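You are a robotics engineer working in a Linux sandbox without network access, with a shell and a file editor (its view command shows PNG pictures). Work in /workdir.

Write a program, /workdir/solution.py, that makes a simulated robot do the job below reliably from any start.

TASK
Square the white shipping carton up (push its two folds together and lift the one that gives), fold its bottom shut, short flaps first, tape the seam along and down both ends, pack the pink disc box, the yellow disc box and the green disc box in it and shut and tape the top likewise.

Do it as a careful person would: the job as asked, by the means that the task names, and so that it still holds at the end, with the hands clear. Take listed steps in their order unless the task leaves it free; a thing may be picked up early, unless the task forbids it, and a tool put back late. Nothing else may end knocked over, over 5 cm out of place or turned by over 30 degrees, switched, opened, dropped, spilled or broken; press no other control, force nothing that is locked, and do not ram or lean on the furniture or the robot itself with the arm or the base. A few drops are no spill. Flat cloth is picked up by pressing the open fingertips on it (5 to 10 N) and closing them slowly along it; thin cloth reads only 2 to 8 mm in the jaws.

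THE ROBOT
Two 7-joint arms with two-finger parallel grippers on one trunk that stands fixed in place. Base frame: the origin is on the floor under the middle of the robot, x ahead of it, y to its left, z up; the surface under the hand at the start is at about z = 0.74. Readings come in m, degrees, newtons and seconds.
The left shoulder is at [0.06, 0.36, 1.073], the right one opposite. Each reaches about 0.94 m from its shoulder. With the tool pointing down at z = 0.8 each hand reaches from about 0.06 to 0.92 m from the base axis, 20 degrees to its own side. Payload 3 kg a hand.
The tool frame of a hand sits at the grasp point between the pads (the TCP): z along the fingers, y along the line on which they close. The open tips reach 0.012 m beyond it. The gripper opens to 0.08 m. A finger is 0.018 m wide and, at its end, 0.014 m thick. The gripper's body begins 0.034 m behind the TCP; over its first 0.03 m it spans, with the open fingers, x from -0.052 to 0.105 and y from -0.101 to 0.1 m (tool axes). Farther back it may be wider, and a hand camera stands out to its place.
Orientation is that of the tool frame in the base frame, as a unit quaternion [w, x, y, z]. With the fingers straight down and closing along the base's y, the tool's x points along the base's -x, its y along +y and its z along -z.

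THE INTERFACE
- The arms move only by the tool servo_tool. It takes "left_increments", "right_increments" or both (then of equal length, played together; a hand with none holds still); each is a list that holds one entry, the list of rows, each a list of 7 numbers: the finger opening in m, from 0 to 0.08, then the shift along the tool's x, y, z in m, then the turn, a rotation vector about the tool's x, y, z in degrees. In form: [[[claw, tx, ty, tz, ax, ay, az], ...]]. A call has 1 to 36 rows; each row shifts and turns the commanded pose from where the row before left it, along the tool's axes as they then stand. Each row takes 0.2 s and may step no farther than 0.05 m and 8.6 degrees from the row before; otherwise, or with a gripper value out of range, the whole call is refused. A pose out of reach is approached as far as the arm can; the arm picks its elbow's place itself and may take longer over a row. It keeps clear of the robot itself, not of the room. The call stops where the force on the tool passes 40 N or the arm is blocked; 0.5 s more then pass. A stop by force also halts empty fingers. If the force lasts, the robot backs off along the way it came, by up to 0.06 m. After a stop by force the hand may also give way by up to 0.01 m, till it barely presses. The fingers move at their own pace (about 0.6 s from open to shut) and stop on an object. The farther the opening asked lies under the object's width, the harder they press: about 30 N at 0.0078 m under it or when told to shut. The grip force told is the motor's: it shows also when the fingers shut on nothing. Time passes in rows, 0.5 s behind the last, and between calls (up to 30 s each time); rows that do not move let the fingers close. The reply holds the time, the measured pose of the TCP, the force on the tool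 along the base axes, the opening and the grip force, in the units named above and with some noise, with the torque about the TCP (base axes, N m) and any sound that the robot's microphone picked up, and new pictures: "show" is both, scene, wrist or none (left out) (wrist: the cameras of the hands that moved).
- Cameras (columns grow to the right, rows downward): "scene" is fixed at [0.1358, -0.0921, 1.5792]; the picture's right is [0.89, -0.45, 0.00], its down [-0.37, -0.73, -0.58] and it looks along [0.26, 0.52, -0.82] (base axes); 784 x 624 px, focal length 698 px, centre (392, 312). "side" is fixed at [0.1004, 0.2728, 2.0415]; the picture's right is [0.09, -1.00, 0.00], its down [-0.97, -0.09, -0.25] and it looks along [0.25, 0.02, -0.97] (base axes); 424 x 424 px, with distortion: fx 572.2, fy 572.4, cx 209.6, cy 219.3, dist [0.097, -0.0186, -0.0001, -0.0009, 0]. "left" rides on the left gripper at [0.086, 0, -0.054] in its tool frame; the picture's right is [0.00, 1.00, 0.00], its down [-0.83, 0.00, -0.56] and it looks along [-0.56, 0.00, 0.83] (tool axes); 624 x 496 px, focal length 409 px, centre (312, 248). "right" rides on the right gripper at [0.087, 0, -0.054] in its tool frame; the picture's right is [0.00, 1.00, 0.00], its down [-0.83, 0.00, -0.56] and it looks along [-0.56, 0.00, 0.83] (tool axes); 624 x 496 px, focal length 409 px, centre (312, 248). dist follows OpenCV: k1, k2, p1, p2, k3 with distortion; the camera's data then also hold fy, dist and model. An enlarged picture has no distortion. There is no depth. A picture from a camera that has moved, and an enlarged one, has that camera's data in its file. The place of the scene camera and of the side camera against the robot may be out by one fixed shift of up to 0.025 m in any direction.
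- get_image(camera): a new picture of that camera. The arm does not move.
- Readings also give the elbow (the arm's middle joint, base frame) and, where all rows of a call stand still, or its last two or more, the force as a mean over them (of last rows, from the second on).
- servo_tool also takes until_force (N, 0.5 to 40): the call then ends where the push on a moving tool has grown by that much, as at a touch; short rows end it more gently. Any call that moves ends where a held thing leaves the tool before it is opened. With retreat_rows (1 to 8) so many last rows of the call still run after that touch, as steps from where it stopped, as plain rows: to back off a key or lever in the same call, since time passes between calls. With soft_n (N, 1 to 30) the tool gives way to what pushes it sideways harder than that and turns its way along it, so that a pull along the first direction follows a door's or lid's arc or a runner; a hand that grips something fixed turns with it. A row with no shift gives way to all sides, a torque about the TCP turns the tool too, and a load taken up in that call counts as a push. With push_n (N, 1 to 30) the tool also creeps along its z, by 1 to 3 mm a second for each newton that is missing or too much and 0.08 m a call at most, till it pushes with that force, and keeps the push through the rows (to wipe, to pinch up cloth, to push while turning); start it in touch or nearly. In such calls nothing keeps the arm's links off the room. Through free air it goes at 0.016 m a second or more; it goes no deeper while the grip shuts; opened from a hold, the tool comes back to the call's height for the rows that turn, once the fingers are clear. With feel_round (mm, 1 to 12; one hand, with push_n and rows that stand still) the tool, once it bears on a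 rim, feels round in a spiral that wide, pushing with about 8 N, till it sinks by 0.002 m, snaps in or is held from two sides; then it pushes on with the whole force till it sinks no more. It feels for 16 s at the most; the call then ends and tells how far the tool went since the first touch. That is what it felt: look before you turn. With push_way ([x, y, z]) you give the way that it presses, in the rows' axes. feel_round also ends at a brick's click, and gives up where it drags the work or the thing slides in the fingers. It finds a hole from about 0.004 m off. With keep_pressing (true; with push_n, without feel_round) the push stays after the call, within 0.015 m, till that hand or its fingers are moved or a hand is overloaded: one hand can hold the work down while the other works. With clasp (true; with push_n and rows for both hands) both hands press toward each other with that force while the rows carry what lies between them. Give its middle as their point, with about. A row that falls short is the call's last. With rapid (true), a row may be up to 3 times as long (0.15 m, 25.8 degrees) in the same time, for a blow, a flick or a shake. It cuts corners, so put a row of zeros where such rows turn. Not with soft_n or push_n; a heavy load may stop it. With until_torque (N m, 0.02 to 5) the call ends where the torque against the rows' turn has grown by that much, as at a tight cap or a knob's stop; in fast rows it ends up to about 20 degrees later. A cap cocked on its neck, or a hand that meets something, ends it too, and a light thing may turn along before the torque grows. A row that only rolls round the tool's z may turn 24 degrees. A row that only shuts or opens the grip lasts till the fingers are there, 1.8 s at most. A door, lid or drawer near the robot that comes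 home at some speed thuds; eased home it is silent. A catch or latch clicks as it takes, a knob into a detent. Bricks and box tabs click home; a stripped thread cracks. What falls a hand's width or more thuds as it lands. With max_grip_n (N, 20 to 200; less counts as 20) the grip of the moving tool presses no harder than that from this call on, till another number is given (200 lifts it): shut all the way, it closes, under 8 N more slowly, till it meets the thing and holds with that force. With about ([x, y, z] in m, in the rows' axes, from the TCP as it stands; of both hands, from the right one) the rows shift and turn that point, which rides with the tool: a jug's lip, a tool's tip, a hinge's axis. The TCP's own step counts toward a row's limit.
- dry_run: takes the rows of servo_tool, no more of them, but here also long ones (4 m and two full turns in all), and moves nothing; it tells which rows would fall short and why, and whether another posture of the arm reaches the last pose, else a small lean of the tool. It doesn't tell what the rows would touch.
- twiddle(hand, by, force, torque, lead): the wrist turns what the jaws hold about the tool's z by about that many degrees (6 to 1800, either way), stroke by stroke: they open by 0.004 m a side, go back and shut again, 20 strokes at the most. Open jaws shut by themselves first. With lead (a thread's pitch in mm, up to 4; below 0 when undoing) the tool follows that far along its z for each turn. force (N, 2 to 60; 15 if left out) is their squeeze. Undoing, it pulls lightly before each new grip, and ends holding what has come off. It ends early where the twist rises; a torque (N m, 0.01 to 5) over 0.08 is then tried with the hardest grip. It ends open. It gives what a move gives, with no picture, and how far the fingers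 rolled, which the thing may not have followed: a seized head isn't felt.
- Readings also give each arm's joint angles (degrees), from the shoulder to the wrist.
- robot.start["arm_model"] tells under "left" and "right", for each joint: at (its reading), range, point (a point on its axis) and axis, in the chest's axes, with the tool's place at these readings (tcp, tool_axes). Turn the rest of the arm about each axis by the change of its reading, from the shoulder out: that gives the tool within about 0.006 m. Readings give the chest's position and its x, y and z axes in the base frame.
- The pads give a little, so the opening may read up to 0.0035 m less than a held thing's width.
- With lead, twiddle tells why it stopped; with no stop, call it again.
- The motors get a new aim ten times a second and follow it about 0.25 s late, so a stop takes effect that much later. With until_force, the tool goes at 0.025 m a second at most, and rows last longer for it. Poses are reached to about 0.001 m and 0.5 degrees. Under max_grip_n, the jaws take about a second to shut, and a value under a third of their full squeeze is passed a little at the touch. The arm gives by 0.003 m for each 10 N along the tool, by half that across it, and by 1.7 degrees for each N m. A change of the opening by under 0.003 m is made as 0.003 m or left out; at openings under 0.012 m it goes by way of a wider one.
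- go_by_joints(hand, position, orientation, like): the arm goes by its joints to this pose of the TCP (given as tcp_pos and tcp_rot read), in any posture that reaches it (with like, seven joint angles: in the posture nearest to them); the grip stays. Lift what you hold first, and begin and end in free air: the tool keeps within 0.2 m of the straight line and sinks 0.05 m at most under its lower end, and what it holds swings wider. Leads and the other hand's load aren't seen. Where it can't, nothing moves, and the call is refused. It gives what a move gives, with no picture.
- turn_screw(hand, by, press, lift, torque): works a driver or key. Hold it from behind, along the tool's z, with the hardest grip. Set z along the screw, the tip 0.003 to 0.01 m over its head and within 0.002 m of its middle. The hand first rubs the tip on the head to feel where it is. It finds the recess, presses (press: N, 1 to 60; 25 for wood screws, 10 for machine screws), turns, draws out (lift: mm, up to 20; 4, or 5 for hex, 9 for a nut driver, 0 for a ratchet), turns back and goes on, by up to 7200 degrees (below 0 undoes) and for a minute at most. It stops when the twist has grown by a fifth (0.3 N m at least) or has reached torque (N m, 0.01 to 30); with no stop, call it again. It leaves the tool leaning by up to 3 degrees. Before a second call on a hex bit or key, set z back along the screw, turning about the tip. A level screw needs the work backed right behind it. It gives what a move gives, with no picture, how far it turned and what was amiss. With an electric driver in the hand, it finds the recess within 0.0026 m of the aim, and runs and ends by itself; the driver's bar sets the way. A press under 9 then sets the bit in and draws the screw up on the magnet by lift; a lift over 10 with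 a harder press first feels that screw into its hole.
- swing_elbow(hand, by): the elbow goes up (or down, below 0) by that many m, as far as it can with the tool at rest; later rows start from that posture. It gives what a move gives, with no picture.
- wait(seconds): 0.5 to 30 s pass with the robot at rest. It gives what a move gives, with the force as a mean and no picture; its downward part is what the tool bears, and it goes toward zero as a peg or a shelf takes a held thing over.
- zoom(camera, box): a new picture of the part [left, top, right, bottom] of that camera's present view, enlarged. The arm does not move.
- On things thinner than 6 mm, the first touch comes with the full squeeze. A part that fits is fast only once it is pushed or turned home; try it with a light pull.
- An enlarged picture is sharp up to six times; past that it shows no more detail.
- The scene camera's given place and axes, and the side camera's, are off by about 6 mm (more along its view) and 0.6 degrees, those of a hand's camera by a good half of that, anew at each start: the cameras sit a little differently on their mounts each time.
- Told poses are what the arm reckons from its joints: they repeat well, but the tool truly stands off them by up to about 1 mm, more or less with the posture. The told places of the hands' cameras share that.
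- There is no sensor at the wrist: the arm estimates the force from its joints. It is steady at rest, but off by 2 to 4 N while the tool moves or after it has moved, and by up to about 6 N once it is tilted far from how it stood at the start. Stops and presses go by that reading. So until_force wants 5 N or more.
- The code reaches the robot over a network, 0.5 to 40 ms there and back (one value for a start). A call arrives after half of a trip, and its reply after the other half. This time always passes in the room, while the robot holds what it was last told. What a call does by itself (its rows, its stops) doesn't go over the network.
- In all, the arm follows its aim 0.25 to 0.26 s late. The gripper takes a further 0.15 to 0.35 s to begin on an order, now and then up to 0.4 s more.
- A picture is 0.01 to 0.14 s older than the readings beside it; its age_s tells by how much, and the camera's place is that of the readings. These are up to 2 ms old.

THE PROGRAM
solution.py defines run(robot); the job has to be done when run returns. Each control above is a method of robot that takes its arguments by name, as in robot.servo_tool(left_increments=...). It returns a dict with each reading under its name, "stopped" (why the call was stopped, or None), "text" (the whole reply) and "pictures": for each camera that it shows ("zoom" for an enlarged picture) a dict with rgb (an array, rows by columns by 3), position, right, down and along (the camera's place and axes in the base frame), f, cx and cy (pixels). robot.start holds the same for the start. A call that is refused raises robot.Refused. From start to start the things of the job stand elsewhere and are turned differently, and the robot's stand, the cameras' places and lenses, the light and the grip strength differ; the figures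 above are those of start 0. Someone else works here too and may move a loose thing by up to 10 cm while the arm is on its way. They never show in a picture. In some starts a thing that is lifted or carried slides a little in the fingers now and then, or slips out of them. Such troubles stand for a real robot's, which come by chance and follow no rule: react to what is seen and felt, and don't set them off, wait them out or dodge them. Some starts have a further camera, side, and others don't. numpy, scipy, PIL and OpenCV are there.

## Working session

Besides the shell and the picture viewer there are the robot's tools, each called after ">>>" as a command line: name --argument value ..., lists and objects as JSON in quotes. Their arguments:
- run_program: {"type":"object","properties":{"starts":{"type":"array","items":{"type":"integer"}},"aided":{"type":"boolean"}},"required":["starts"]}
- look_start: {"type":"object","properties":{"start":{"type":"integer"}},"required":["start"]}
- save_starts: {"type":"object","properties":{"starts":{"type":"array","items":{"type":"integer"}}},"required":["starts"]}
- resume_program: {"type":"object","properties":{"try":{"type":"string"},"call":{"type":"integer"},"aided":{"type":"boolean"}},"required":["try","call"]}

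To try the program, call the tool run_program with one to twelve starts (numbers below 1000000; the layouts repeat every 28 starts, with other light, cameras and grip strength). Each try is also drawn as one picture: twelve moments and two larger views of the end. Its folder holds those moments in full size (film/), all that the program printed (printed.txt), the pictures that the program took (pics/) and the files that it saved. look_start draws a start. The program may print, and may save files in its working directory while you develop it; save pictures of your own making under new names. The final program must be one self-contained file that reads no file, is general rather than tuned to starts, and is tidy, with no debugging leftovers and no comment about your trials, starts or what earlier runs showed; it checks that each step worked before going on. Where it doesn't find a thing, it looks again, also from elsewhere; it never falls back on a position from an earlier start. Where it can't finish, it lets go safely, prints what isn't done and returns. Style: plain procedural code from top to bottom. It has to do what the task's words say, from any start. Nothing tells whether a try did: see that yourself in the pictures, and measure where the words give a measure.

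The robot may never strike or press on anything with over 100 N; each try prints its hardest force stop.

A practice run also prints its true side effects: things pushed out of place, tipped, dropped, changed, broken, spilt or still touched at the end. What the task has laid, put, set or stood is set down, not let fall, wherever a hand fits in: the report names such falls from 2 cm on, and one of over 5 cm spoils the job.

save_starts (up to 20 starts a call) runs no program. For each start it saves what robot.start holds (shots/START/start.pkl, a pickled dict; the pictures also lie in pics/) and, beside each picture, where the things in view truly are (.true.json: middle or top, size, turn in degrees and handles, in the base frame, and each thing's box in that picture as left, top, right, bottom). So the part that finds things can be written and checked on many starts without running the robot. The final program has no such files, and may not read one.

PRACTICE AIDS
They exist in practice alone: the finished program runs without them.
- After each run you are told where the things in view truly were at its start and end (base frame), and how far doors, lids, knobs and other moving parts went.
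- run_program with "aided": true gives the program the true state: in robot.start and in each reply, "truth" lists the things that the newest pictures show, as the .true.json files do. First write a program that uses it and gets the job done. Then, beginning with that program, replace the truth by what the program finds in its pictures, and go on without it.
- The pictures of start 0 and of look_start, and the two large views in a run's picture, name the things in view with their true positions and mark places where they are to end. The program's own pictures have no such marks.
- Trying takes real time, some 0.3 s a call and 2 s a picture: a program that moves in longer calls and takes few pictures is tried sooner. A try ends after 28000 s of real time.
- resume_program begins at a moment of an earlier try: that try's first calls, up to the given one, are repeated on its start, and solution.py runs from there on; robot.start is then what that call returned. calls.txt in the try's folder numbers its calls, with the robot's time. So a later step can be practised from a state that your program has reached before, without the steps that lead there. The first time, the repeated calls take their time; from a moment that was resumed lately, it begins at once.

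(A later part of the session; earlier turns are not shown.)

>>> run_program --starts '[75,76,77,79,80,82,83,84,85,86,87,88]' --aided true

```text
start 75: the program ran to its end; ended at 1070 s after 425 calls; force stops 0; side effects: none; picture: runs/106_start75/film.png
truly, at the start (base frame, m): white shipping carton middle [0.67, 0.271, 0.741], turned -88.0 degrees; disc box middle [0.423, 0.411, 0.778], turned -77.0 degrees; white shipping carton inside top [0.625, 0.27, 0.813], turned -88.0 degrees; disc box middle [0.602, 0.495, 0.778], turned -4.0 degrees; disc box middle [0.714, 0.441, 0.778], turned -45.0 degrees; white shipping carton back bottom flap middle [0.588, 0.129, 0.75], turned to 0.0 degrees (shut 90.0, open 0.0); white shipping carton right bottom flap middle [0.592, 0.099, 0.744], turned to -0.0 degrees (shut 90.0, open 0.0); white shipping carton left bottom flap middle [0.587, 0.299, 0.747], turned to 0.0 degrees (shut 90.0, open 0.0); white shipping carton front bottom flap middle [0.584, 0.269, 0.741], turned to 0.0 degrees (shut 90.0, open 0.0); white shipping carton back wall middle [0.674, 0.131, 0.75], turned to 178.0 degrees (shut 90.0, open 0.0); white shipping carton right wall middle [0.674, 0.101, 0.744], turned to 2.0 degrees (shut 90.0, open 0.0); red tape gun middle [0.611, -0.105, 0.769], turned 31.0 degrees; white shipping carton left wall middle [0.669, 0.301, 0.747], turned to 2.0 degrees (shut 90.0, open 0.0); white shipping carton back top flap middle [0.759, 0.134, 0.75], turned to 0.0 degrees (shut 90.0, open 0.0); white shipping carton right top flap middle [0.756, 0.103, 0.744], turned to -0.0 degrees (shut 90.0, open 0.0)
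truly, at the end (base frame, m): white shipping carton middle [0.525, 0.184, 0.791], turned 1.0 degrees; disc box middle [0.576, 0.142, 0.784], turned 1.0 degrees; white shipping carton inside top [0.526, 0.113, 0.747], turned 1.0 degrees; disc box middle [0.576, 0.088, 0.784], turned 1.0 degrees; disc box middle [0.476, 0.141, 0.784], turned 180.0 degrees; white shipping carton back top flap middle [0.527, 0.077, 0.841], turned to 90.1 degrees (shut 90.0, open 0.0); white shipping carton front top flap middle [0.526, 0.149, 0.841], turned to 90.3 degrees (shut 90.0, open 0.0); white shipping carton left top flap middle [0.46, 0.112, 0.838], turned to 90.0 degrees (shut 90.0, open 0.0); white shipping carton back wall middle [0.527, 0.041, 0.791], turned to 90.2 degrees (shut 90.0, open 0.0); white shipping carton right top flap middle [0.592, 0.113, 0.838], turned to 90.0 degrees (shut 90.0, open 0.0)
truly, parts that move: white shipping carton back bottom flap turns from 90 (shut) to 0 (open) degrees: 0 at the start, -1.6 to 90.3 on the way, 90 at the end; white shipping carton right bottom flap turns from 90 (shut) to 0 (open) degrees: -0 at the start, -0 to 106.1 on the way, 89.7 at the end; white shipping carton left bottom flap turns from 90 (shut) to 0 (open) degrees: 0 at the start, 0 to 109.4 on the way, 89.7 at the end; white shipping carton front bottom flap turns from 90 (shut) to 0 (open) degrees: 0 at the start, -1.5 to 90.3 on the way, 90 at the end; white shipping carton back wall turns from 90 (shut) to 0 (open) degrees: 178 at the start, 49.3 to 178 on the way, 90.2 at the end; white shipping carton right wall turns from 90 (shut) to 0 (open) degrees: 2 at the start, 2 to 130.7 on the way, 89.8 at the end; white shipping carton left wall turns from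 90 (shut) to 0 (open) degrees: 2 at the start, 2 to 130.7 on the way, 89.8 at the end; white shipping carton back top flap turns from 90 (shut) to 0 (open) degrees: 0 at the start, -106.7 to 90.3 on the way, 90.1 at the end

start 76: the program ran to its end; ended at 1139 s after 475 calls; force stops 0; side effects: none; picture: runs/106_start76/film.png
truly, at the start (base frame, m): white shipping carton middle [0.628, 0.222, 0.741], turned -106.0 degrees; disc box middle [0.623, 0.484, 0.778], turned 180.0 degrees; white shipping carton inside top [0.585, 0.234, 0.813], turned -106.0 degrees; disc box middle [0.6, 0.392, 0.778], turned 64.0 degrees; disc box middle [0.497, 0.466, 0.778], turned -161.0 degrees; white shipping carton back bottom flap middle [0.508, 0.111, 0.75], turned to 0.0 degrees (shut 90.0, open 0.0); white shipping carton back wall middle [0.59, 0.087, 0.75], turned to 178.0 degrees (shut 90.0, open 0.0); white shipping carton right bottom flap middle [0.503, 0.081, 0.744], turned to -0.0 degrees (shut 90.0, open 0.0); white shipping carton right wall middle [0.582, 0.058, 0.744], turned to 2.0 degrees (shut 90.0, open 0.0); white shipping carton back top flap middle [0.672, 0.064, 0.75], turned to 0.0 degrees (shut 90.0, open 0.0); white shipping carton front bottom flap middle [0.546, 0.245, 0.741], turned to 0.0 degrees (shut 90.0, open 0.0); red tape gun middle [0.565, -0.098, 0.769], turned 9.0 degrees; white shipping carton left bottom flap middle [0.558, 0.273, 0.747], turned to 0.0 degrees (shut 90.0, open 0.0); white shipping carton left wall middle [0.637, 0.251, 0.747], turned to 2.0 degrees (shut 90.0, open 0.0); white shipping carton front top flap middle [0.711, 0.198, 0.741], turned to 0.0 degrees (shut 90.0, open 0.0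); white shipping carton left top flap middle [0.716, 0.228, 0.747], turned to 0.0 degrees (shut 90.0, open 0.0)
truly, at the end (base frame, m): white shipping carton middle [0.541, 0.194, 0.791], turned 1.0 degrees; disc box middle [0.589, 0.151, 0.784], turned -179.0 degrees; white shipping carton inside top [0.542, 0.122, 0.747], turned 1.0 degrees; disc box middle [0.589, 0.096, 0.784], turned -179.0 degrees; disc box middle [0.494, 0.147, 0.784], turned -179.0 degrees; white shipping carton back top flap middle [0.543, 0.086, 0.841], turned to 90.1 degrees (shut 90.0, open 0.0); white shipping carton left top flap middle [0.476, 0.121, 0.838], turned to 90.0 degrees (shut 90.0, open 0.0); white shipping carton front top flap middle [0.541, 0.158, 0.841], turned to 90.3 degrees (shut 90.0, open 0.0); white shipping carton back wall middle [0.544, 0.051, 0.791], turned to 90.2 degrees (shut 90.0, open 0.0); white shipping carton right top flap middle [0.609, 0.124, 0.838], turned to 90.0 degrees (shut 90.0, open 0.0); white shipping carton left wall middle [0.441, 0.12, 0.791], turned to 89.8 degrees (shut 90.0, open 0.0)
truly, parts that move: white shipping carton back bottom flap turns from 90 (shut) to 0 (open) degrees: 0 at the start, -1.7 to 90.3 on the way, 90 at the end; white shipping carton back wall turns from 90 (shut) to 0 (open) degrees: 178 at the start, 49.2 to 178 on the way, 90.2 at the end; white shipping carton right bottom flap turns from 90 (shut) to 0 (open) degrees: -0 at the start, -0 to 108.8 on the way, 89.7 at the end; white shipping carton right wall turns from 90 (shut) to 0 (open) degrees: 2 at the start, 2 to 130.8 on the way, 89.8 at the end; white shipping carton back top flap turns from 90 (shut) to 0 (open) degrees: 0 at the start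, -107.3 to 90.4 on the way, 90.1 at the end; white shipping carton front bottom flap turns from 90 (shut) to 0 (open) degrees: 0 at the start, -1.5 to 90.3 on the way, 90 at the end; white shipping carton left bottom flap turns from 90 (shut) to 0 (open) degrees: 0 at the start, 0 to 107.3 on the way, 89.7 at the end; white shipping carton left wall turns from 90 (shut) to 0 (open) degrees: 2 at the start, 2 to 130.8 on the way, 89.8 at the end

start 77: the program ran to its end; ended at 1070 s after 434 calls; force stops 0; side effects: none; picture: runs/106_start77/film.png
truly, at the start (base frame, m): white shipping carton middle [0.463, 0.237, 0.741], turned -85.0 degrees; disc box middle [0.412, 0.399, 0.778], turned 88.0 degrees; white shipping carton inside top [0.419, 0.234, 0.813], turned -85.0 degrees; disc box middle [0.66, 0.369, 0.778], turned 168.0 degrees; disc box middle [0.569, 0.447, 0.778], turned -41.0 degrees; white shipping carton back wall middle [0.475, 0.098, 0.75], turned to 178.0 degrees (shut 90.0, open 0.0); white shipping carton right wall middle [0.478, 0.068, 0.744], turned to 2.0 degrees (shut 90.0, open 0.0); white shipping carton right top flap middle [0.56, 0.075, 0.744], turned to -0.0 degrees (shut 90.0, open 0.0); white shipping carton back top flap middle [0.561, 0.105, 0.75], turned to 0.0 degrees (shut 90.0, open 0.0); white shipping carton right bottom flap middle [0.396, 0.061, 0.744], turned to -0.0 degrees (shut 90.0, open 0.0); white shipping carton back bottom flap middle [0.39, 0.091, 0.75], turned to 0.0 degrees (shut 90.0, open 0.0); red tape gun middle [0.56, -0.163, 0.769], turned 9.0 degrees; white shipping carton left bottom flap middle [0.379, 0.26, 0.747], turned to 0.0 degrees (shut 90.0, open 0.0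); white shipping carton front bottom flap middle [0.378, 0.23, 0.741], turned to 0.0 degrees (shut 90.0, open 0.0); white shipping carton front top flap middle [0.549, 0.245, 0.741], turned to 0.0 degrees (shut 90.0, open 0.0); white shipping carton left wall middle [0.461, 0.267, 0.747], turned to 2.0 degrees (shut 90.0, open 0.0)
truly, at the end (base frame, m): white shipping carton middle [0.526, 0.162, 0.791], turned 1.0 degrees; disc box middle [0.572, 0.12, 0.784], turned -179.0 degrees; white shipping carton inside top [0.528, 0.091, 0.747], turned 1.0 degrees; disc box middle [0.573, 0.063, 0.784], turned -180.0 degrees; white shipping carton back top flap middle [0.529, 0.055, 0.841], turned to 90.1 degrees (shut 90.0, open 0.0); white shipping carton left top flap middle [0.462, 0.09, 0.838], turned to 90.0 degrees (shut 90.0, open 0.0); white shipping carton front top flap middle [0.527, 0.127, 0.841], turned to 90.3 degrees (shut 90.0, open 0.0); white shipping carton back wall middle [0.529, 0.019, 0.791], turned to 90.2 degrees (shut 90.0, open 0.0); white shipping carton right top flap middle [0.594, 0.092, 0.838], turned to 90.0 degrees (shut 90.0, open 0.0); white shipping carton left wall middle [0.426, 0.089, 0.791], turned to 89.8 degrees (shut 90.0, open 0.0)
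truly, parts that move: white shipping carton back wall turns from 90 (shut) to 0 (open) degrees: 178 at the start, 48.3 to 178 on the way, 90.2 at the end; white shipping carton right wall turns from 90 (shut) to 0 (open) degrees: 2 at the start, 2 to 131.7 on the way, 89.8 at the end; white shipping carton right top flap turns from 90 (shut) to 0 (open) degrees: -0 at the start, -0 to 101.5 on the way, 90 at the end; white shipping carton back top flap turns from 90 (shut) to 0 (open) degrees: 0 at the start, -107.2 to 90.3 on the way, 90.1 at the end; white shipping carton right bottom flap turns from 90 (shut) to 0 (open) degrees: -0 at the start, -0 to 108.6 on the way, 89.7 at the end; white shipping carton back bottom flap turns from 90 (shut) to 0 (open) degrees: 0 at the start, -1.7 to 90.4 on the way, 90 at the end; white shipping carton left bottom flap turns from 90 (shut) to 0 (open) degrees: 0 at the start, 0 to 108.9 on the way, 89.7 at the end; white shipping carton front bottom flap turns from 90 (shut) to 0 (open) degrees: 0 at the start, -1.5 to 90.3 on the way, 90 at the end

start 79: the program ran to its end; ended at 1109 s after 444 calls; force stops 0; side effects: none; picture: runs/106_start79/film.png
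truly, at the start (base frame, m): white shipping carton middle [0.546, 0.17, 0.741], turned -86.0 degrees; disc box middle [0.558, 0.343, 0.778], turned 23.0 degrees; white shipping carton inside top [0.501, 0.167, 0.813], turned -86.0 degrees; disc box middle [0.67, 0.312, 0.778], turned -9.0 degrees; disc box middle [0.651, 0.428, 0.778], turned 120.0 degrees; white shipping carton back top flap middle [0.64, 0.036, 0.75], turned to 0.0 degrees (shut 90.0, open 0.0); white shipping carton right top flap middle [0.638, 0.006, 0.744], turned to -0.0 degrees (shut 90.0, open 0.0); white shipping carton back wall middle [0.555, 0.03, 0.75], turned to 178.0 degrees (shut 90.0, open 0.0); white shipping carton right wall middle [0.557, 0.0, 0.744], turned to 2.0 degrees (shut 90.0, open 0.0); white shipping carton left bottom flap middle [0.462, 0.195, 0.747], turned to 0.0 degrees (shut 90.0, open 0.0); red tape gun middle [0.774, -0.211, 0.769], turned -7.0 degrees; white shipping carton front bottom flap middle [0.46, 0.165, 0.741], turned to 0.0 degrees (shut 90.0, open 0.0); white shipping carton right bottom flap middle [0.475, -0.005, 0.744], turned to -0.0 degrees (shut 90.0, open 0.0); white shipping carton left wall middle [0.544, 0.2, 0.747], turned to 2.0 degrees (shut 90.0, open 0.0); white shipping carton back bottom flap middle [0.469, 0.025, 0.75], turned to 0.0 degrees (shut 90.0, open 0.0); white shipping carton front top flap middle [0.631, 0.175, 0.741], turned to 0.0 degrees (shut 90.0, open 0.0)
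truly, at the end (base frame, m): white shipping carton middle [0.574, 0.17, 0.791], turned 2.0 degrees; disc box middle [0.626, 0.127, 0.784], turned -178.0 degrees; white shipping carton inside top [0.577, 0.099, 0.747], turned 2.0 degrees; disc box middle [0.625, 0.071, 0.784], turned -179.0 degrees; disc box middle [0.527, 0.126, 0.784], turned -178.0 degrees; white shipping carton left top flap middle [0.511, 0.096, 0.838], turned to 90.0 degrees (shut 90.0, open 0.0); white shipping carton back top flap middle [0.578, 0.062, 0.841], turned to 90.1 degrees (shut 90.0, open 0.0); white shipping carton front top flap middle [0.575, 0.135, 0.841], turned to 90.3 degrees (shut 90.0, open 0.0)
truly, parts that move: white shipping carton back top flap turns from 90 (shut) to 0 (open) degrees: 0 at the start, -107.6 to 90.3 on the way, 90.1 at the end; white shipping carton right top flap turns from 90 (shut) to 0 (open) degrees: -0 at the start, -0 to 97.6 on the way, 90 at the end; white shipping carton back wall turns from 90 (shut) to 0 (open) degrees: 178 at the start, 48.3 to 178 on the way, 90.1 at the end; white shipping carton right wall turns from 90 (shut) to 0 (open) degrees: 2 at the start, 2 to 131.7 on the way, 89.9 at the end; white shipping carton left bottom flap turns from 90 (shut) to 0 (open) degrees: 0 at the start, 0 to 107 on the way, 89.7 at the end; white shipping carton front bottom flap turns from 90 (shut) to 0 (open) degrees: 0 at the start, -1.5 to 90.3 on the way, 90 at the end; white shipping carton right bottom flap turns from 90 (shut) to 0 (open) degrees: -0 at the start, -0 to 107.3 on the way, 89.7 at the end; white shipping carton left wall turns from 90 (shut) to 0 (open) degrees: 2 at the start, 2 to 131.7 on the way, 89.9 at the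 end

start 80: the program ran to its end; ended at 1035 s after 411 calls; force stops 0; side effects: none; picture: runs/106_start80/film.png
truly, at the start (base frame, m): white shipping carton middle [0.652, 0.175, 0.741], turned -100.0 degrees; disc box middle [0.513, 0.357, 0.778], turned 130.0 degrees; white shipping carton inside top [0.608, 0.183, 0.813], turned -100.0 degrees; disc box middle [0.726, 0.368, 0.778], turned 114.0 degrees; disc box middle [0.638, 0.392, 0.778], turned -73.0 degrees; white shipping carton back wall middle [0.629, 0.038, 0.75], turned to 178.0 degrees (shut 90.0, open 0.0); white shipping carton right wall middle [0.624, 0.008, 0.744], turned to 2.0 degrees (shut 90.0, open 0.0); white shipping carton back bottom flap middle [0.545, 0.052, 0.75], turned to 0.0 degrees (shut 90.0, open 0.0); white shipping carton right bottom flap middle [0.543, 0.022, 0.744], turned to -0.0 degrees (shut 90.0, open 0.0); white shipping carton back top flap middle [0.713, 0.023, 0.75], turned to 0.0 degrees (shut 90.0, open 0.0); white shipping carton right top flap middle [0.705, -0.006, 0.744], turned to -0.0 degrees (shut 90.0, open 0.0); red tape gun middle [0.674, -0.158, 0.769], turned 16.0 degrees; white shipping carton front bottom flap middle [0.568, 0.19, 0.741], turned to 0.0 degrees (shut 90.0, open 0.0); white shipping carton front top flap middle [0.737, 0.161, 0.741], turned to 0.0 degrees (shut 90.0, open 0.0); white shipping carton left wall middle [0.658, 0.205, 0.747], turned to 2.0 degrees (shut 90.0, open 0.0); white shipping carton left bottom flap middle [0.577, 0.219, 0.747], turned to 0.0 degrees (shut 90.0, open 0.0)
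truly, at the end (base frame, m): white shipping carton middle [0.557, 0.181, 0.791], turned -2.0 degrees; disc box middle [0.604, 0.134, 0.784], turned 178.0 degrees; white shipping carton inside top [0.554, 0.109, 0.747], turned -2.0 degrees; disc box middle [0.603, 0.079, 0.784], turned 178.0 degrees; disc box middle [0.507, 0.138, 0.784], turned 178.0 degrees; white shipping carton back top flap middle [0.553, 0.073, 0.841], turned to 90.1 degrees (shut 90.0, open 0.0); white shipping carton left top flap middle [0.488, 0.112, 0.838], turned to 90.0 degrees (shut 90.0, open 0.0); white shipping carton front top flap middle [0.556, 0.145, 0.841], turned to 90.3 degrees (shut 90.0, open 0.0); white shipping carton back wall middle [0.551, 0.038, 0.791], turned to 90.2 degrees (shut 90.0, open 0.0); white shipping carton right top flap middle [0.62, 0.107, 0.838], turned to 90.0 degrees (shut 90.0, open 0.0)
truly, parts that move: white shipping carton back wall turns from 90 (shut) to 0 (open) degrees: 178 at the start, 48.2 to 178 on the way, 90.2 at the end; white shipping carton right wall turns from 90 (shut) to 0 (open) degrees: 2 at the start, 2 to 131.8 on the way, 89.8 at the end; white shipping carton back bottom flap turns from 90 (shut) to 0 (open) degrees: 0 at the start, -1.7 to 90.3 on the way, 90 at the end; white shipping carton right bottom flap turns from 90 (shut) to 0 (open) degrees: -0 at the start, -0 to 108.2 on the way, 89.7 at the end; white shipping carton back top flap turns from 90 (shut) to 0 (open) degrees: 0 at the start, -107.7 to 90.3 on the way, 90.1 at the end; white shipping carton right top flap turns from 90 (shut) to 0 (open) degrees: -0 at the start, -0 to 100.8 on the way, 90 at the end; white shipping carton front bottom flap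 turns from 90 (shut) to 0 (open) degrees: 0 at the start, -1.5 to 90.3 on the way, 90 at the end; white shipping carton front top flap turns from 90 (shut) to 0 (open) degrees: 0 at the start, -107.5 to 90.3 on the way, 90.3 at the end

start 82: the program ran to its end; ended at 1040 s after 411 calls; force stops 0; side effects: none; picture: runs/106_start82/film.png
truly, at the start (base frame, m): white shipping carton middle [0.605, 0.222, 0.741], turned -86.0 degrees; disc box middle [0.444, 0.431, 0.778], turned -98.0 degrees; white shipping carton inside top [0.56, 0.219, 0.813], turned -86.0 degrees; disc box middle [0.57, 0.458, 0.778], turned 123.0 degrees; disc box middle [0.72, 0.446, 0.778], turned -85.0 degrees; white shipping carton back wall middle [0.614, 0.082, 0.75], turned to 178.0 degrees (shut 90.0, open 0.0); white shipping carton back bottom flap middle [0.529, 0.076, 0.75], turned to 0.0 degrees (shut 90.0, open 0.0); red tape gun middle [0.572, -0.144, 0.769], turned -10.0 degrees; white shipping carton back top flap middle [0.7, 0.088, 0.75], turned to 0.0 degrees (shut 90.0, open 0.0); white shipping carton front bottom flap middle [0.519, 0.216, 0.741], turned to 0.0 degrees (shut 90.0, open 0.0); white shipping carton left wall middle [0.602, 0.252, 0.747], turned to 2.0 degrees (shut 90.0, open 0.0); white shipping carton left bottom flap middle [0.521, 0.246, 0.747], turned to 0.0 degrees (shut 90.0, open 0.0); white shipping carton front top flap middle [0.69, 0.228, 0.741], turned to 0.0 degrees (shut 90.0, open 0.0); white shipping carton left top flap middle [0.684, 0.258, 0.747], turned to 0.0 degrees (shut 90.0, open 0.0); leaflet middle [0.886, 0.188, 0.873], turned -89.0 degrees
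truly, at the end (base frame, m): white shipping carton middle [0.541, 0.181, 0.791], turned 0.0 degrees; disc box middle [0.588, 0.138, 0.784], turned 0.0 degrees; white shipping carton inside top [0.541, 0.11, 0.747], turned 0.0 degrees; disc box middle [0.59, 0.083, 0.784], turned -180.0 degrees; disc box middle [0.497, 0.137, 0.784], turned -180.0 degrees; white shipping carton back top flap middle [0.541, 0.074, 0.841], turned to 90.1 degrees (shut 90.0, open 0.0); white shipping carton left top flap middle [0.475, 0.11, 0.838], turned to 90.0 degrees (shut 90.0, open 0.0); white shipping carton front top flap middle [0.541, 0.146, 0.841], turned to 90.3 degrees (shut 90.0, open 0.0); white shipping carton back wall middle [0.541, 0.038, 0.791], turned to 90.2 degrees (shut 90.0, open 0.0); white shipping carton right top flap middle [0.607, 0.11, 0.838], turned to 90.0 degrees (shut 90.0, open 0.0); white shipping carton left wall middle [0.439, 0.109, 0.791], turned to 89.8 degrees (shut 90.0, open 0.0)
truly, parts that move: white shipping carton back wall turns from 90 (shut) to 0 (open) degrees: 178 at the start, 48.9 to 178 on the way, 90.2 at the end; white shipping carton back bottom flap turns from 90 (shut) to 0 (open) degrees: 0 at the start, -1.8 to 90.4 on the way, 90 at the end; white shipping carton back top flap turns from 90 (shut) to 0 (open) degrees: 0 at the start, -106.5 to 90.4 on the way, 90.1 at the end; white shipping carton front bottom flap turns from 90 (shut) to 0 (open) degrees: 0 at the start, -1.5 to 90.3 on the way, 90 at the end; white shipping carton left wall turns from 90 (shut) to 0 (open) degrees: 2 at the start, 2 to 131.1 on the way, 89.8 at the end; white shipping carton left bottom flap turns from 90 (shut) to 0 (open) degrees: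 0 at the start, 0 to 106.7 on the way, 89.7 at the end; white shipping carton front top flap turns from 90 (shut) to 0 (open) degrees: 0 at the start, -105.1 to 90.3 on the way, 90.3 at the end; white shipping carton left top flap turns from 90 (shut) to 0 (open) degrees: 0 at the start, 0 to 99.8 on the way, 90 at the end

start 83: the program ran to its end; ended at 458 s after 195 calls; force stops 0; side effects: none; picture: runs/106_start83/film.png
truly, at the start (base frame, m): white shipping carton middle [0.529, 0.355, 0.741], turned -101.0 degrees; disc box middle [0.356, 0.47, 0.778], turned -9.0 degrees; white shipping carton inside top [0.485, 0.364, 0.813], turned -101.0 degrees; disc box middle [0.326, 0.401, 0.778], turned -27.0 degrees; disc box middle [0.486, 0.531, 0.778], turned -111.0 degrees; white shipping carton right wall middle [0.495, 0.188, 0.744], turned to 2.0 degrees (shut 90.0, open 0.0); white shipping carton back wall middle [0.501, 0.218, 0.75], turned to 178.0 degrees (shut 90.0, open 0.0); white shipping carton right top flap middle [0.575, 0.172, 0.744], turned to -0.0 degrees (shut 90.0, open 0.0); white shipping carton right bottom flap middle [0.415, 0.205, 0.744], turned to -0.0 degrees (shut 90.0, open 0.0); white shipping carton back top flap middle [0.585, 0.201, 0.75], turned to 0.0 degrees (shut 90.0, open 0.0); white shipping carton back bottom flap middle [0.417, 0.235, 0.75], turned to 0.0 degrees (shut 90.0, open 0.0); white shipping carton left bottom flap middle [0.454, 0.401, 0.747], turned to 0.0 degrees (shut 90.0, open 0.0); white shipping carton front bottom flap middle [0.445, 0.372, 0.741], turned to 0.0 degrees (shut 90.0, open 0.0); red tape gun middle [0.557, -0.18, 0.769], turned 3.0 degrees; white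 shipping carton left wall middle [0.535, 0.385, 0.747], turned to 2.0 degrees (shut 90.0, open 0.0); leaflet middle [0.785, 0.239, 0.873], turned -93.0 degrees
truly, at the end (base frame, m): white shipping carton middle [0.488, 0.188, 0.86], turned -175.0 degrees; disc box middle [0.356, 0.47, 0.778], turned -9.0 degrees; white shipping carton inside top [0.494, 0.117, 0.905], turned -175.0 degrees; disc box middle [0.326, 0.401, 0.778], turned -27.0 degrees; disc box middle [0.486, 0.531, 0.778], turned -111.0 degrees; white shipping carton front bottom flap middle [0.49, 0.16, 0.932], turned to 52.2 degrees (shut 90.0, open 0.0); white shipping carton back bottom flap middle [0.498, 0.073, 0.932], turned to 52.4 degrees (shut 90.0, open 0.0); white shipping carton right bottom flap middle [0.428, 0.11, 0.909], turned to 87.1 degrees (shut 90.0, open 0.0); white shipping carton back wall middle [0.501, 0.045, 0.86], turned to 90.2 degrees (shut 90.0, open 0.0); white shipping carton right wall middle [0.393, 0.107, 0.86], turned to 89.8 degrees (shut 90.0, open 0.0); white shipping carton left bottom flap middle [0.56, 0.123, 0.909], turned to 87.1 degrees (shut 90.0, open 0.0); white shipping carton left wall middle [0.595, 0.126, 0.86], turned to 89.8 degrees (shut 90.0, open 0.0)
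truly, parts that move: white shipping carton right wall turns from 90 (shut) to 0 (open) degrees: 2 at the start, 2 to 131.3 on the way, 89.8 at the end; white shipping carton back wall turns from 90 (shut) to 0 (open) degrees: 178 at the start, 48.7 to 178 on the way, 90.2 at the end; white shipping carton right top flap turns from 90 (shut) to 0 (open) degrees: -0 at the start, -0 to 1.2 on the way, 1.1 at the end; white shipping carton right bottom flap turns from 90 (shut) to 0 (open) degrees: -0 at the start, -0 to 109.4 on the way, 87.1 at the end; white shipping carton back top flap turns from 90 (shut) to 0 (open) degrees: 0 at the start, -0.2 to 2.5 on the way, 1.5 at the end; white shipping carton back bottom flap turns from 90 (shut) to 0 (open) degrees: 0 at the start, -1.8 to 90.3 on the way, 52.4 at the end; white shipping carton left bottom flap turns from 90 (shut) to 0 (open) degrees: 0 at the start, 0 to 106.3 on the way, 87.1 at the end; white shipping carton front bottom flap turns from 90 (shut) to 0 (open) degrees: 0 at the start, -1.5 to 90.3 on the way, 52.2 at the end

start 84: the program ran to its end; ended at 545 s after 227 calls; force stops 0; side effects: none; picture: runs/106_start84/film.png
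truly, at the start (base frame, m): white shipping carton middle [0.442, 0.258, 0.741], turned -80.0 degrees; disc box middle [0.413, 0.495, 0.778], turned -157.0 degrees; white shipping carton inside top [0.398, 0.25, 0.813], turned -80.0 degrees; disc box middle [0.524, 0.452, 0.778], turned 118.0 degrees; disc box middle [0.592, 0.553, 0.778], turned 82.0 degrees; red tape gun middle [0.47, -0.082, 0.769], turned -4.0 degrees; white shipping carton right top flap middle [0.552, 0.105, 0.744], turned to -0.0 degrees (shut 90.0, open 0.0); white shipping carton back top flap middle [0.55, 0.135, 0.75], turned to 0.0 degrees (shut 90.0, open 0.0); white shipping carton right wall middle [0.471, 0.09, 0.744], turned to 2.0 degrees (shut 90.0, open 0.0); white shipping carton back wall middle [0.466, 0.12, 0.75], turned to 178.0 degrees (shut 90.0, open 0.0); leaflet middle [0.724, 0.256, 0.873], turned -87.0 degrees; white shipping carton left bottom flap middle [0.356, 0.274, 0.747], turned to 0.0 degrees (shut 90.0, open 0.0); white shipping carton left wall middle [0.437, 0.288, 0.747], turned to 2.0 degrees (shut 90.0, open 0.0); white shipping carton front bottom flap middle [0.358, 0.243, 0.741], turned to 0.0 degrees (shut 90.0, open 0.0); white shipping carton left top flap middle [0.517, 0.302, 0.747], turned to 0.0 degrees (shut 90.0, open 0.0); white shipping carton right bottom flap middle [0.39, 0.077, 0.744], turned to -0.0 degrees (shut 90.0, open 0.0)
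truly, at the end (base frame, m): white shipping carton middle [0.429, 0.24, 0.86], turned -168.0 degrees; disc box middle [0.413, 0.495, 0.778], turned -157.0 degrees; white shipping carton inside top [0.444, 0.17, 0.905], turned -168.0 degrees; disc box middle [0.524, 0.452, 0.778], turned 118.0 degrees; disc box middle [0.592, 0.553, 0.778], turned 82.0 degrees; white shipping carton front bottom flap middle [0.437, 0.205, 0.91], turned to 90.3 degrees (shut 90.0, open 0.0); white shipping carton right bottom flap middle [0.379, 0.156, 0.907], turned to 90.0 degrees (shut 90.0, open 0.0); white shipping carton back bottom flap middle [0.451, 0.134, 0.91], turned to 90.1 degrees (shut 90.0, open 0.0); white shipping carton right wall middle [0.345, 0.148, 0.86], turned to 89.8 degrees (shut 90.0, open 0.0); white shipping carton back wall middle [0.459, 0.1, 0.86], turned to 90.2 degrees (shut 90.0, open 0.0); white shipping carton left bottom flap middle [0.509, 0.183, 0.907], turned to 90.0 degrees (shut 90.0, open 0.0); white shipping carton left wall middle [0.543, 0.191, 0.86], turned to 89.8 degrees (shut 90.0, open 0.0)
truly, parts that move: white shipping carton right top flap turns from 90 (shut) to 0 (open) degrees: -0 at the start, -0 to 1.1 on the way, 0.9 at the end; white shipping carton back top flap turns from 90 (shut) to 0 (open) degrees: 0 at the start, -0.1 to 2.4 on the way, 0.6 at the end; white shipping carton right wall turns from 90 (shut) to 0 (open) degrees: 2 at the start, 2 to 131.3 on the way, 89.8 at the end; white shipping carton back wall turns from 90 (shut) to 0 (open) degrees: 178 at the start, 48.7 to 178 on the way, 90.2 at the end; white shipping carton left bottom flap turns from 90 (shut) to 0 (open) degrees: 0 at the start,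 0 to 106.5 on the way, 90 at the end; white shipping carton left wall turns from 90 (shut) to 0 (open) degrees: 2 at the start, 2 to 131.3 on the way, 89.8 at the end; white shipping carton front bottom flap turns from 90 (shut) to 0 (open) degrees: 0 at the start, -1.5 to 90.3 on the way, 90.3 at the end; white shipping carton left top flap turns from 90 (shut) to 0 (open) degrees: 0 at the start, 0 to 0 on the way, 0 at the end

start 85: the program ran to its end; ended at 1030 s after 401 calls; force stops 0; side effects: none; picture: runs/106_start85/film.png
truly, at the start (base frame, m): white shipping carton middle [0.634, 0.234, 0.741], turned -99.0 degrees; disc box middle [0.47, 0.375, 0.778], turned 111.0 degrees; white shipping carton inside top [0.59, 0.241, 0.813], turned -99.0 degrees; disc box middle [0.609, 0.514, 0.778], turned -98.0 degrees; disc box middle [0.548, 0.405, 0.778], turned 112.0 degrees; white shipping carton right bottom flap middle [0.527, 0.078, 0.744], turned to -0.0 degrees (shut 90.0, open 0.0); white shipping carton back bottom flap middle [0.528, 0.108, 0.75], turned to 0.0 degrees (shut 90.0, open 0.0); white shipping carton right wall middle [0.608, 0.066, 0.744], turned to 2.0 degrees (shut 90.0, open 0.0); white shipping carton back wall middle [0.613, 0.096, 0.75], turned to 178.0 degrees (shut 90.0, open 0.0); white shipping carton right top flap middle [0.689, 0.053, 0.744], turned to -0.0 degrees (shut 90.0, open 0.0); white shipping carton back top flap middle [0.697, 0.083, 0.75], turned to 0.0 degrees (shut 90.0, open 0.0); white shipping carton front bottom flap middle [0.549, 0.247, 0.741], turned to 0.0 degrees (shut 90.0, open 0.0); white shipping carton left bottom flap middle [0.557, 0.276, 0.747], turned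 to 0.0 degrees (shut 90.0, open 0.0); red tape gun middle [0.688, -0.159, 0.769], turned -5.0 degrees; white shipping carton left wall middle [0.638, 0.264, 0.747], turned to 2.0 degrees (shut 90.0, open 0.0); white shipping carton front top flap middle [0.718, 0.221, 0.741], turned to 0.0 degrees (shut 90.0, open 0.0)
truly, at the end (base frame, m): white shipping carton middle [0.559, 0.182, 0.791], turned -2.0 degrees; disc box middle [0.608, 0.137, 0.784], turned 177.0 degrees; white shipping carton inside top [0.557, 0.111, 0.747], turned -2.0 degrees; disc box middle [0.602, 0.081, 0.784], turned 178.0 degrees; disc box middle [0.51, 0.139, 0.784], turned -3.0 degrees; white shipping carton back top flap middle [0.556, 0.074, 0.841], turned to 90.1 degrees (shut 90.0, open 0.0); white shipping carton left top flap middle [0.491, 0.112, 0.838], turned to 90.0 degrees (shut 90.0, open 0.0); white shipping carton front top flap middle [0.558, 0.147, 0.841], turned to 90.3 degrees (shut 90.0, open 0.0); white shipping carton back wall middle [0.555, 0.039, 0.791], turned to 90.2 degrees (shut 90.0, open 0.0); white shipping carton right top flap middle [0.623, 0.109, 0.838], turned to 90.0 degrees (shut 90.0, open 0.0)
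truly, parts that move: white shipping carton right bottom flap turns from 90 (shut) to 0 (open) degrees: -0 at the start, -0 to 108 on the way, 89.7 at the end; white shipping carton back bottom flap turns from 90 (shut) to 0 (open) degrees: 0 at the start, -1.8 to 90.3 on the way, 90 at the end; white shipping carton right wall turns from 90 (shut) to 0 (open) degrees: 2 at the start, 2 to 130.8 on the way, 89.8 at the end; white shipping carton back wall turns from 90 (shut) to 0 (open) degrees: 178 at the start, 49.2 to 178 on the way, 90.2 at the end; white shipping carton right top flap turns from 90 (shut) to 0 (open) degrees: -0 at the start, -0 to 101.8 on the way, 90 at the end; white shipping carton back top flap turns from 90 (shut) to 0 (open) degrees: 0 at the start, -108.8 to 90.4 on the way, 90.1 at the end; white shipping carton front bottom flap turns from 90 (shut) to 0 (open) degrees: 0 at the start, -1.5 to 90.3 on the way, 90 at the end; white shipping carton left bottom flap turns from 90 (shut) to 0 (open) degrees: 0 at the start, 0 to 108.9 on the way, 89.7 at the end

start 86: the program ran to its end; ended at 1145 s after 466 calls; force stops 1, the hardest at 40 N; side effects: none; picture: runs/106_start86/film.png
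truly, at the start (base frame, m): white shipping carton middle [0.553, 0.167, 0.741], turned -88.0 degrees; disc box middle [0.604, 0.334, 0.778], turned 118.0 degrees; white shipping carton inside top [0.508, 0.165, 0.813], turned -88.0 degrees; disc box middle [0.476, 0.361, 0.778], turned 31.0 degrees; disc box middle [0.737, 0.425, 0.778], turned 119.0 degrees; white shipping carton back bottom flap middle [0.473, 0.024, 0.75], turned to 0.0 degrees (shut 90.0, open 0.0); white shipping carton right bottom flap middle [0.477, -0.006, 0.744], turned to -0.0 degrees (shut 90.0, open 0.0); white shipping carton back wall middle [0.558, 0.027, 0.75], turned to 178.0 degrees (shut 90.0, open 0.0); white shipping carton right wall middle [0.559, -0.003, 0.744], turned to 2.0 degrees (shut 90.0, open 0.0); white shipping carton back top flap middle [0.643, 0.03, 0.75], turned to 0.0 degrees (shut 90.0, open 0.0); white shipping carton right top flap middle [0.641, 0.0, 0.744], turned to -0.0 degrees (shut 90.0, open 0.0); white shipping carton front bottom flap middle [0.468, 0.164, 0.741], turned to 0.0 degrees (shut 90.0, open 0.0); white shipping carton left bottom flap middle [0.47, 0.194, 0.747], turned to 0.0 degrees (shut 90.0, open 0.0); white shipping carton left wall middle [0.552, 0.197, 0.747], turned to 2.0 degrees (shut 90.0, open 0.0); red tape gun middle [0.659, -0.159, 0.769], turned 31.0 degrees; white shipping carton front top flap middle [0.638, 0.17, 0.741], turned to 0.0 degrees (shut 90.0, open 0.0)
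truly, at the end (base frame, m): white shipping carton middle [0.548, 0.164, 0.791], turned 0.0 degrees; disc box middle [0.599, 0.119, 0.784], turned 179.0 degrees; white shipping carton inside top [0.547, 0.092, 0.747], turned 0.0 degrees; disc box middle [0.602, 0.063, 0.784], turned 180.0 degrees; disc box middle [0.506, 0.119, 0.784], turned 179.0 degrees; white shipping carton back top flap middle [0.554, 0.056, 0.841], turned to 90.1 degrees (shut 90.0, open 0.0); white shipping carton left top flap middle [0.485, 0.094, 0.838], turned to 90.0 degrees (shut 90.0, open 0.0); white shipping carton front top flap middle [0.548, 0.128, 0.841], turned to 90.3 degrees (shut 90.0, open 0.0); white shipping carton right top flap middle [0.617, 0.09, 0.838], turned to 90.0 degrees (shut 90.0, open 0.0); white shipping carton back wall middle [0.553, 0.021, 0.791], turned to 92.8 degrees (shut 90.0, open 0.0); white shipping carton left wall middle [0.449, 0.093, 0.791], turned to 87.2 degrees (shut 90.0, open 0.0)
truly, parts that move: white shipping carton back bottom flap turns from 90 (shut) to 0 (open) degrees: 0 at the start, -1.7 to 90.3 on the way, 90 at the end; white shipping carton right bottom flap turns from 90 (shut) to 0 (open) degrees: -0 at the start, -0 to 106.9 on the way, 89.7 at the end; white shipping carton back wall turns from 90 (shut) to 0 (open) degrees: 178 at the start, 58.3 to 178 on the way, 92.8 at the end; white shipping carton right wall turns from 90 (shut) to 0 (open) degrees: 2 at the start, 2 to 121.7 on the way, 87.2 at the end; white shipping carton back top flap turns from 90 (shut) to 0 (open) degrees: 0 at the start, -107.7 to 90.4 on the way, 90.1 at the end; white shipping carton right top flap turns from 90 (shut) to 0 (open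) degrees: -0 at the start, -0 to 101.8 on the way, 90 at the end; white shipping carton front bottom flap turns from 90 (shut) to 0 (open) degrees: 0 at the start, -0.4 to 90.3 on the way, 90 at the end; white shipping carton left bottom flap turns from 90 (shut) to 0 (open) degrees: 0 at the start, 0 to 109.2 on the way, 89.7 at the end

start 87: the program ran to its end; ended at 1079 s after 423 calls; force stops 0; side effects: none; picture: runs/106_start87/film.png
truly, at the start (base frame, m): white shipping carton middle [0.543, 0.175, 0.741], turned -128.0 degrees; disc box middle [0.402, 0.461, 0.778], turned 150.0 degrees; white shipping carton inside top [0.508, 0.202, 0.813], turned -128.0 degrees; disc box middle [0.523, 0.417, 0.778], turned -158.0 degrees; disc box middle [0.632, 0.428, 0.778], turned 103.0 degrees; white shipping carton back top flap middle [0.526, 0.012, 0.75], turned to 0.0 degrees (shut 90.0, open 0.0); white shipping carton right top flap middle [0.505, -0.01, 0.744], turned to -0.0 degrees (shut 90.0, open 0.0); white shipping carton back wall middle [0.458, 0.064, 0.75], turned to 178.0 degrees (shut 90.0, open 0.0); white shipping carton front top flap middle [0.611, 0.123, 0.741], turned to 0.0 degrees (shut 90.0, open 0.0); white shipping carton right wall middle [0.439, 0.04, 0.744], turned to 2.0 degrees (shut 90.0, open 0.0); white shipping carton left top flap middle [0.626, 0.149, 0.747], turned to 0.0 degrees (shut 90.0, open 0.0); white shipping carton left wall middle [0.561, 0.199, 0.747], turned to 2.0 degrees (shut 90.0, open 0.0); white shipping carton back bottom flap middle [0.39, 0.116, 0.75], turned to 0.0 degrees (shut 90.0, open 0.0); red tape gun middle [0.52, -0.197, 0.769], turned 3.0 degrees;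 white shipping carton right bottom flap middle [0.374, 0.09, 0.744], turned to -0.0 degrees (shut 90.0, open 0.0); white shipping carton front bottom flap middle [0.475, 0.227, 0.741], turned to 0.0 degrees (shut 90.0, open 0.0)
truly, at the end (base frame, m): white shipping carton middle [0.493, 0.164, 0.791], turned 8.0 degrees; disc box middle [0.546, 0.131, 0.784], turned 9.0 degrees; white shipping carton inside top [0.503, 0.094, 0.747], turned 8.0 degrees; disc box middle [0.553, 0.073, 0.784], turned 8.0 degrees; disc box middle [0.454, 0.113, 0.784], turned -173.0 degrees; white shipping carton back top flap middle [0.509, 0.058, 0.841], turned to 90.1 degrees (shut 90.0, open 0.0); white shipping carton left top flap middle [0.438, 0.084, 0.838], turned to 90.0 degrees (shut 90.0, open 0.0); white shipping carton front top flap middle [0.498, 0.129, 0.841], turned to 90.3 degrees (shut 90.0, open 0.0); white shipping carton back wall middle [0.514, 0.023, 0.791], turned to 90.2 degrees (shut 90.0, open 0.0); white shipping carton right top flap middle [0.569, 0.103, 0.838], turned to 90.0 degrees (shut 90.0, open 0.0); white shipping carton left wall middle [0.403, 0.079, 0.791], turned to 89.8 degrees (shut 90.0, open 0.0)
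truly, parts that move: white shipping carton back top flap turns from 90 (shut) to 0 (open) degrees: 0 at the start, -106.7 to 90.3 on the way, 90.1 at the end; white shipping carton right top flap turns from 90 (shut) to 0 (open) degrees: -0 at the start, -0 to 101.8 on the way, 90 at the end; white shipping carton back wall turns from 90 (shut) to 0 (open) degrees: 178 at the start, 48.6 to 178 on the way, 90.2 at the end; white shipping carton front top flap turns from 90 (shut) to 0 (open) degrees: 0 at the start, -108 to 90.3 on the way, 90.3 at the end; white shipping carton right wall turns from 90 (shut) to 0 (open) degrees: 2 at the start, 2 to 131.4 on the way, 89.8 at the end; white shipping carton left top flap turns from 90 (shut) to 0 (open) degrees: 0 at the start, 0 to 100.9 on the way, 90 at the end; white shipping carton left wall turns from 90 (shut) to 0 (open) degrees: 2 at the start, 2 to 131.4 on the way, 89.8 at the end; white shipping carton back bottom flap turns from 90 (shut) to 0 (open) degrees: 0 at the start, -1.5 to 90.4 on the way, 90 at the end

start 88: the program ran to its end; ended at 1056 s after 427 calls; force stops 0; side effects: none; picture: runs/106_start88/film.png
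truly, at the start (base frame, m): disc box middle [0.506, 0.516, 0.778], turned 111.0 degrees; white shipping carton inside top [0.62, 0.213, 0.813], turned -165.0 degrees; disc box middle [0.417, 0.399, 0.778], turned -114.0 degrees; disc box middle [0.689, 0.491, 0.778], turned 152.0 degrees; white shipping carton back wall middle [0.497, 0.134, 0.75], turned to 178.0 degrees (shut 90.0, open 0.0); white shipping carton back top flap middle [0.519, 0.051, 0.75], turned to 0.0 degrees (shut 90.0, open 0.0); white shipping carton right wall middle [0.467, 0.126, 0.744], turned to 2.0 degrees (shut 90.0, open 0.0); white shipping carton right top flap middle [0.489, 0.047, 0.744], turned to -0.0 degrees (shut 90.0, open 0.0); white shipping carton back bottom flap middle [0.475, 0.216, 0.75], turned to 0.0 degrees (shut 90.0, open 0.0); white shipping carton right bottom flap middle [0.447, 0.205, 0.744], turned to -0.0 degrees (shut 90.0, open 0.0); white shipping carton front top flap middle [0.654, 0.087, 0.741], turned to 0.0 degrees (shut 90.0, open 0.0); white shipping carton front bottom flap middle [0.61, 0.252, 0.741], turned to 0.0 degrees (shut 90.0, open 0.0); white shipping carton left wall middle [0.661, 0.178, 0.747], turned to 2.0 degrees (shut 90.0, open 0.0); white shipping carton left top flap middle [0.682, 0.098, 0.747], turned to 0.0 degrees (shut 90.0, open 0.0); white shipping carton left bottom flap middle [0.64, 0.257, 0.747], turned to 0.0 degrees (shut 90.0, open 0.0); red tape gun middle [0.589, -0.136, 0.769], turned 10.0 degrees
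truly, at the end (base frame, m): white shipping carton middle [0.523, 0.189, 0.791], turned 2.0 degrees; disc box middle [0.571, 0.147, 0.784], turned 1.0 degrees; white shipping carton inside top [0.525, 0.118, 0.747], turned 2.0 degrees; disc box middle [0.573, 0.091, 0.784], turned 2.0 degrees; disc box middle [0.481, 0.144, 0.784], turned 2.0 degrees; white shipping carton left top flap middle [0.459, 0.116, 0.838], turned to 90.0 degrees (shut 90.0, open 0.0); white shipping carton back top flap middle [0.527, 0.082, 0.841], turned to 90.1 degrees (shut 90.0, open 0.0); white shipping carton front top flap middle [0.524, 0.154, 0.841], turned to 90.3 degrees (shut 90.0, open 0.0); white shipping carton back wall middle [0.528, 0.046, 0.791], turned to 90.2 degrees (shut 90.0, open 0.0); white shipping carton right top flap middle [0.591, 0.12, 0.838], turned to 90.0 degrees (shut 90.0, open 0.0); white shipping carton left wall middle [0.424, 0.115, 0.791], turned to 89.8 degrees (shut 90.0, open 0.0)
truly, parts that move: white shipping carton back wall turns from 90 (shut) to 0 (open) degrees: 178 at the start, 48.7 to 178 on the way, 90.2 at the end; white shipping carton back top flap turns from 90 (shut) to 0 (open) degrees: 0 at the start, -107.1 to 90.3 on the way, 90.1 at the end; white shipping carton right wall turns from 90 (shut) to 0 (open) degrees: 2 at the start, 2 to 131.3 on the way, 89.8 at the end; white shipping carton right top flap turns from 90 (shut) to 0 (open) degrees: -0 at the start, -0 to 101.8 on the way, 90 at the end; white shipping carton back bottom flap turns from 90 (shut) to 0 (open) degrees: 0 at the start, -1.8 to 90.3 on the way, 90 at the end; white shipping carton right bottom flap turns from 90 (shut) to 0 (open) degrees: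 -0 at the start, -0 to 107.8 on the way, 89.7 at the end; white shipping carton front top flap turns from 90 (shut) to 0 (open) degrees: 0 at the start, -107.5 to 90.3 on the way, 90.3 at the end; white shipping carton front bottom flap turns from 90 (shut) to 0 (open) degrees: 0 at the start, -1.5 to 90.3 on the way, 90 at the end
```

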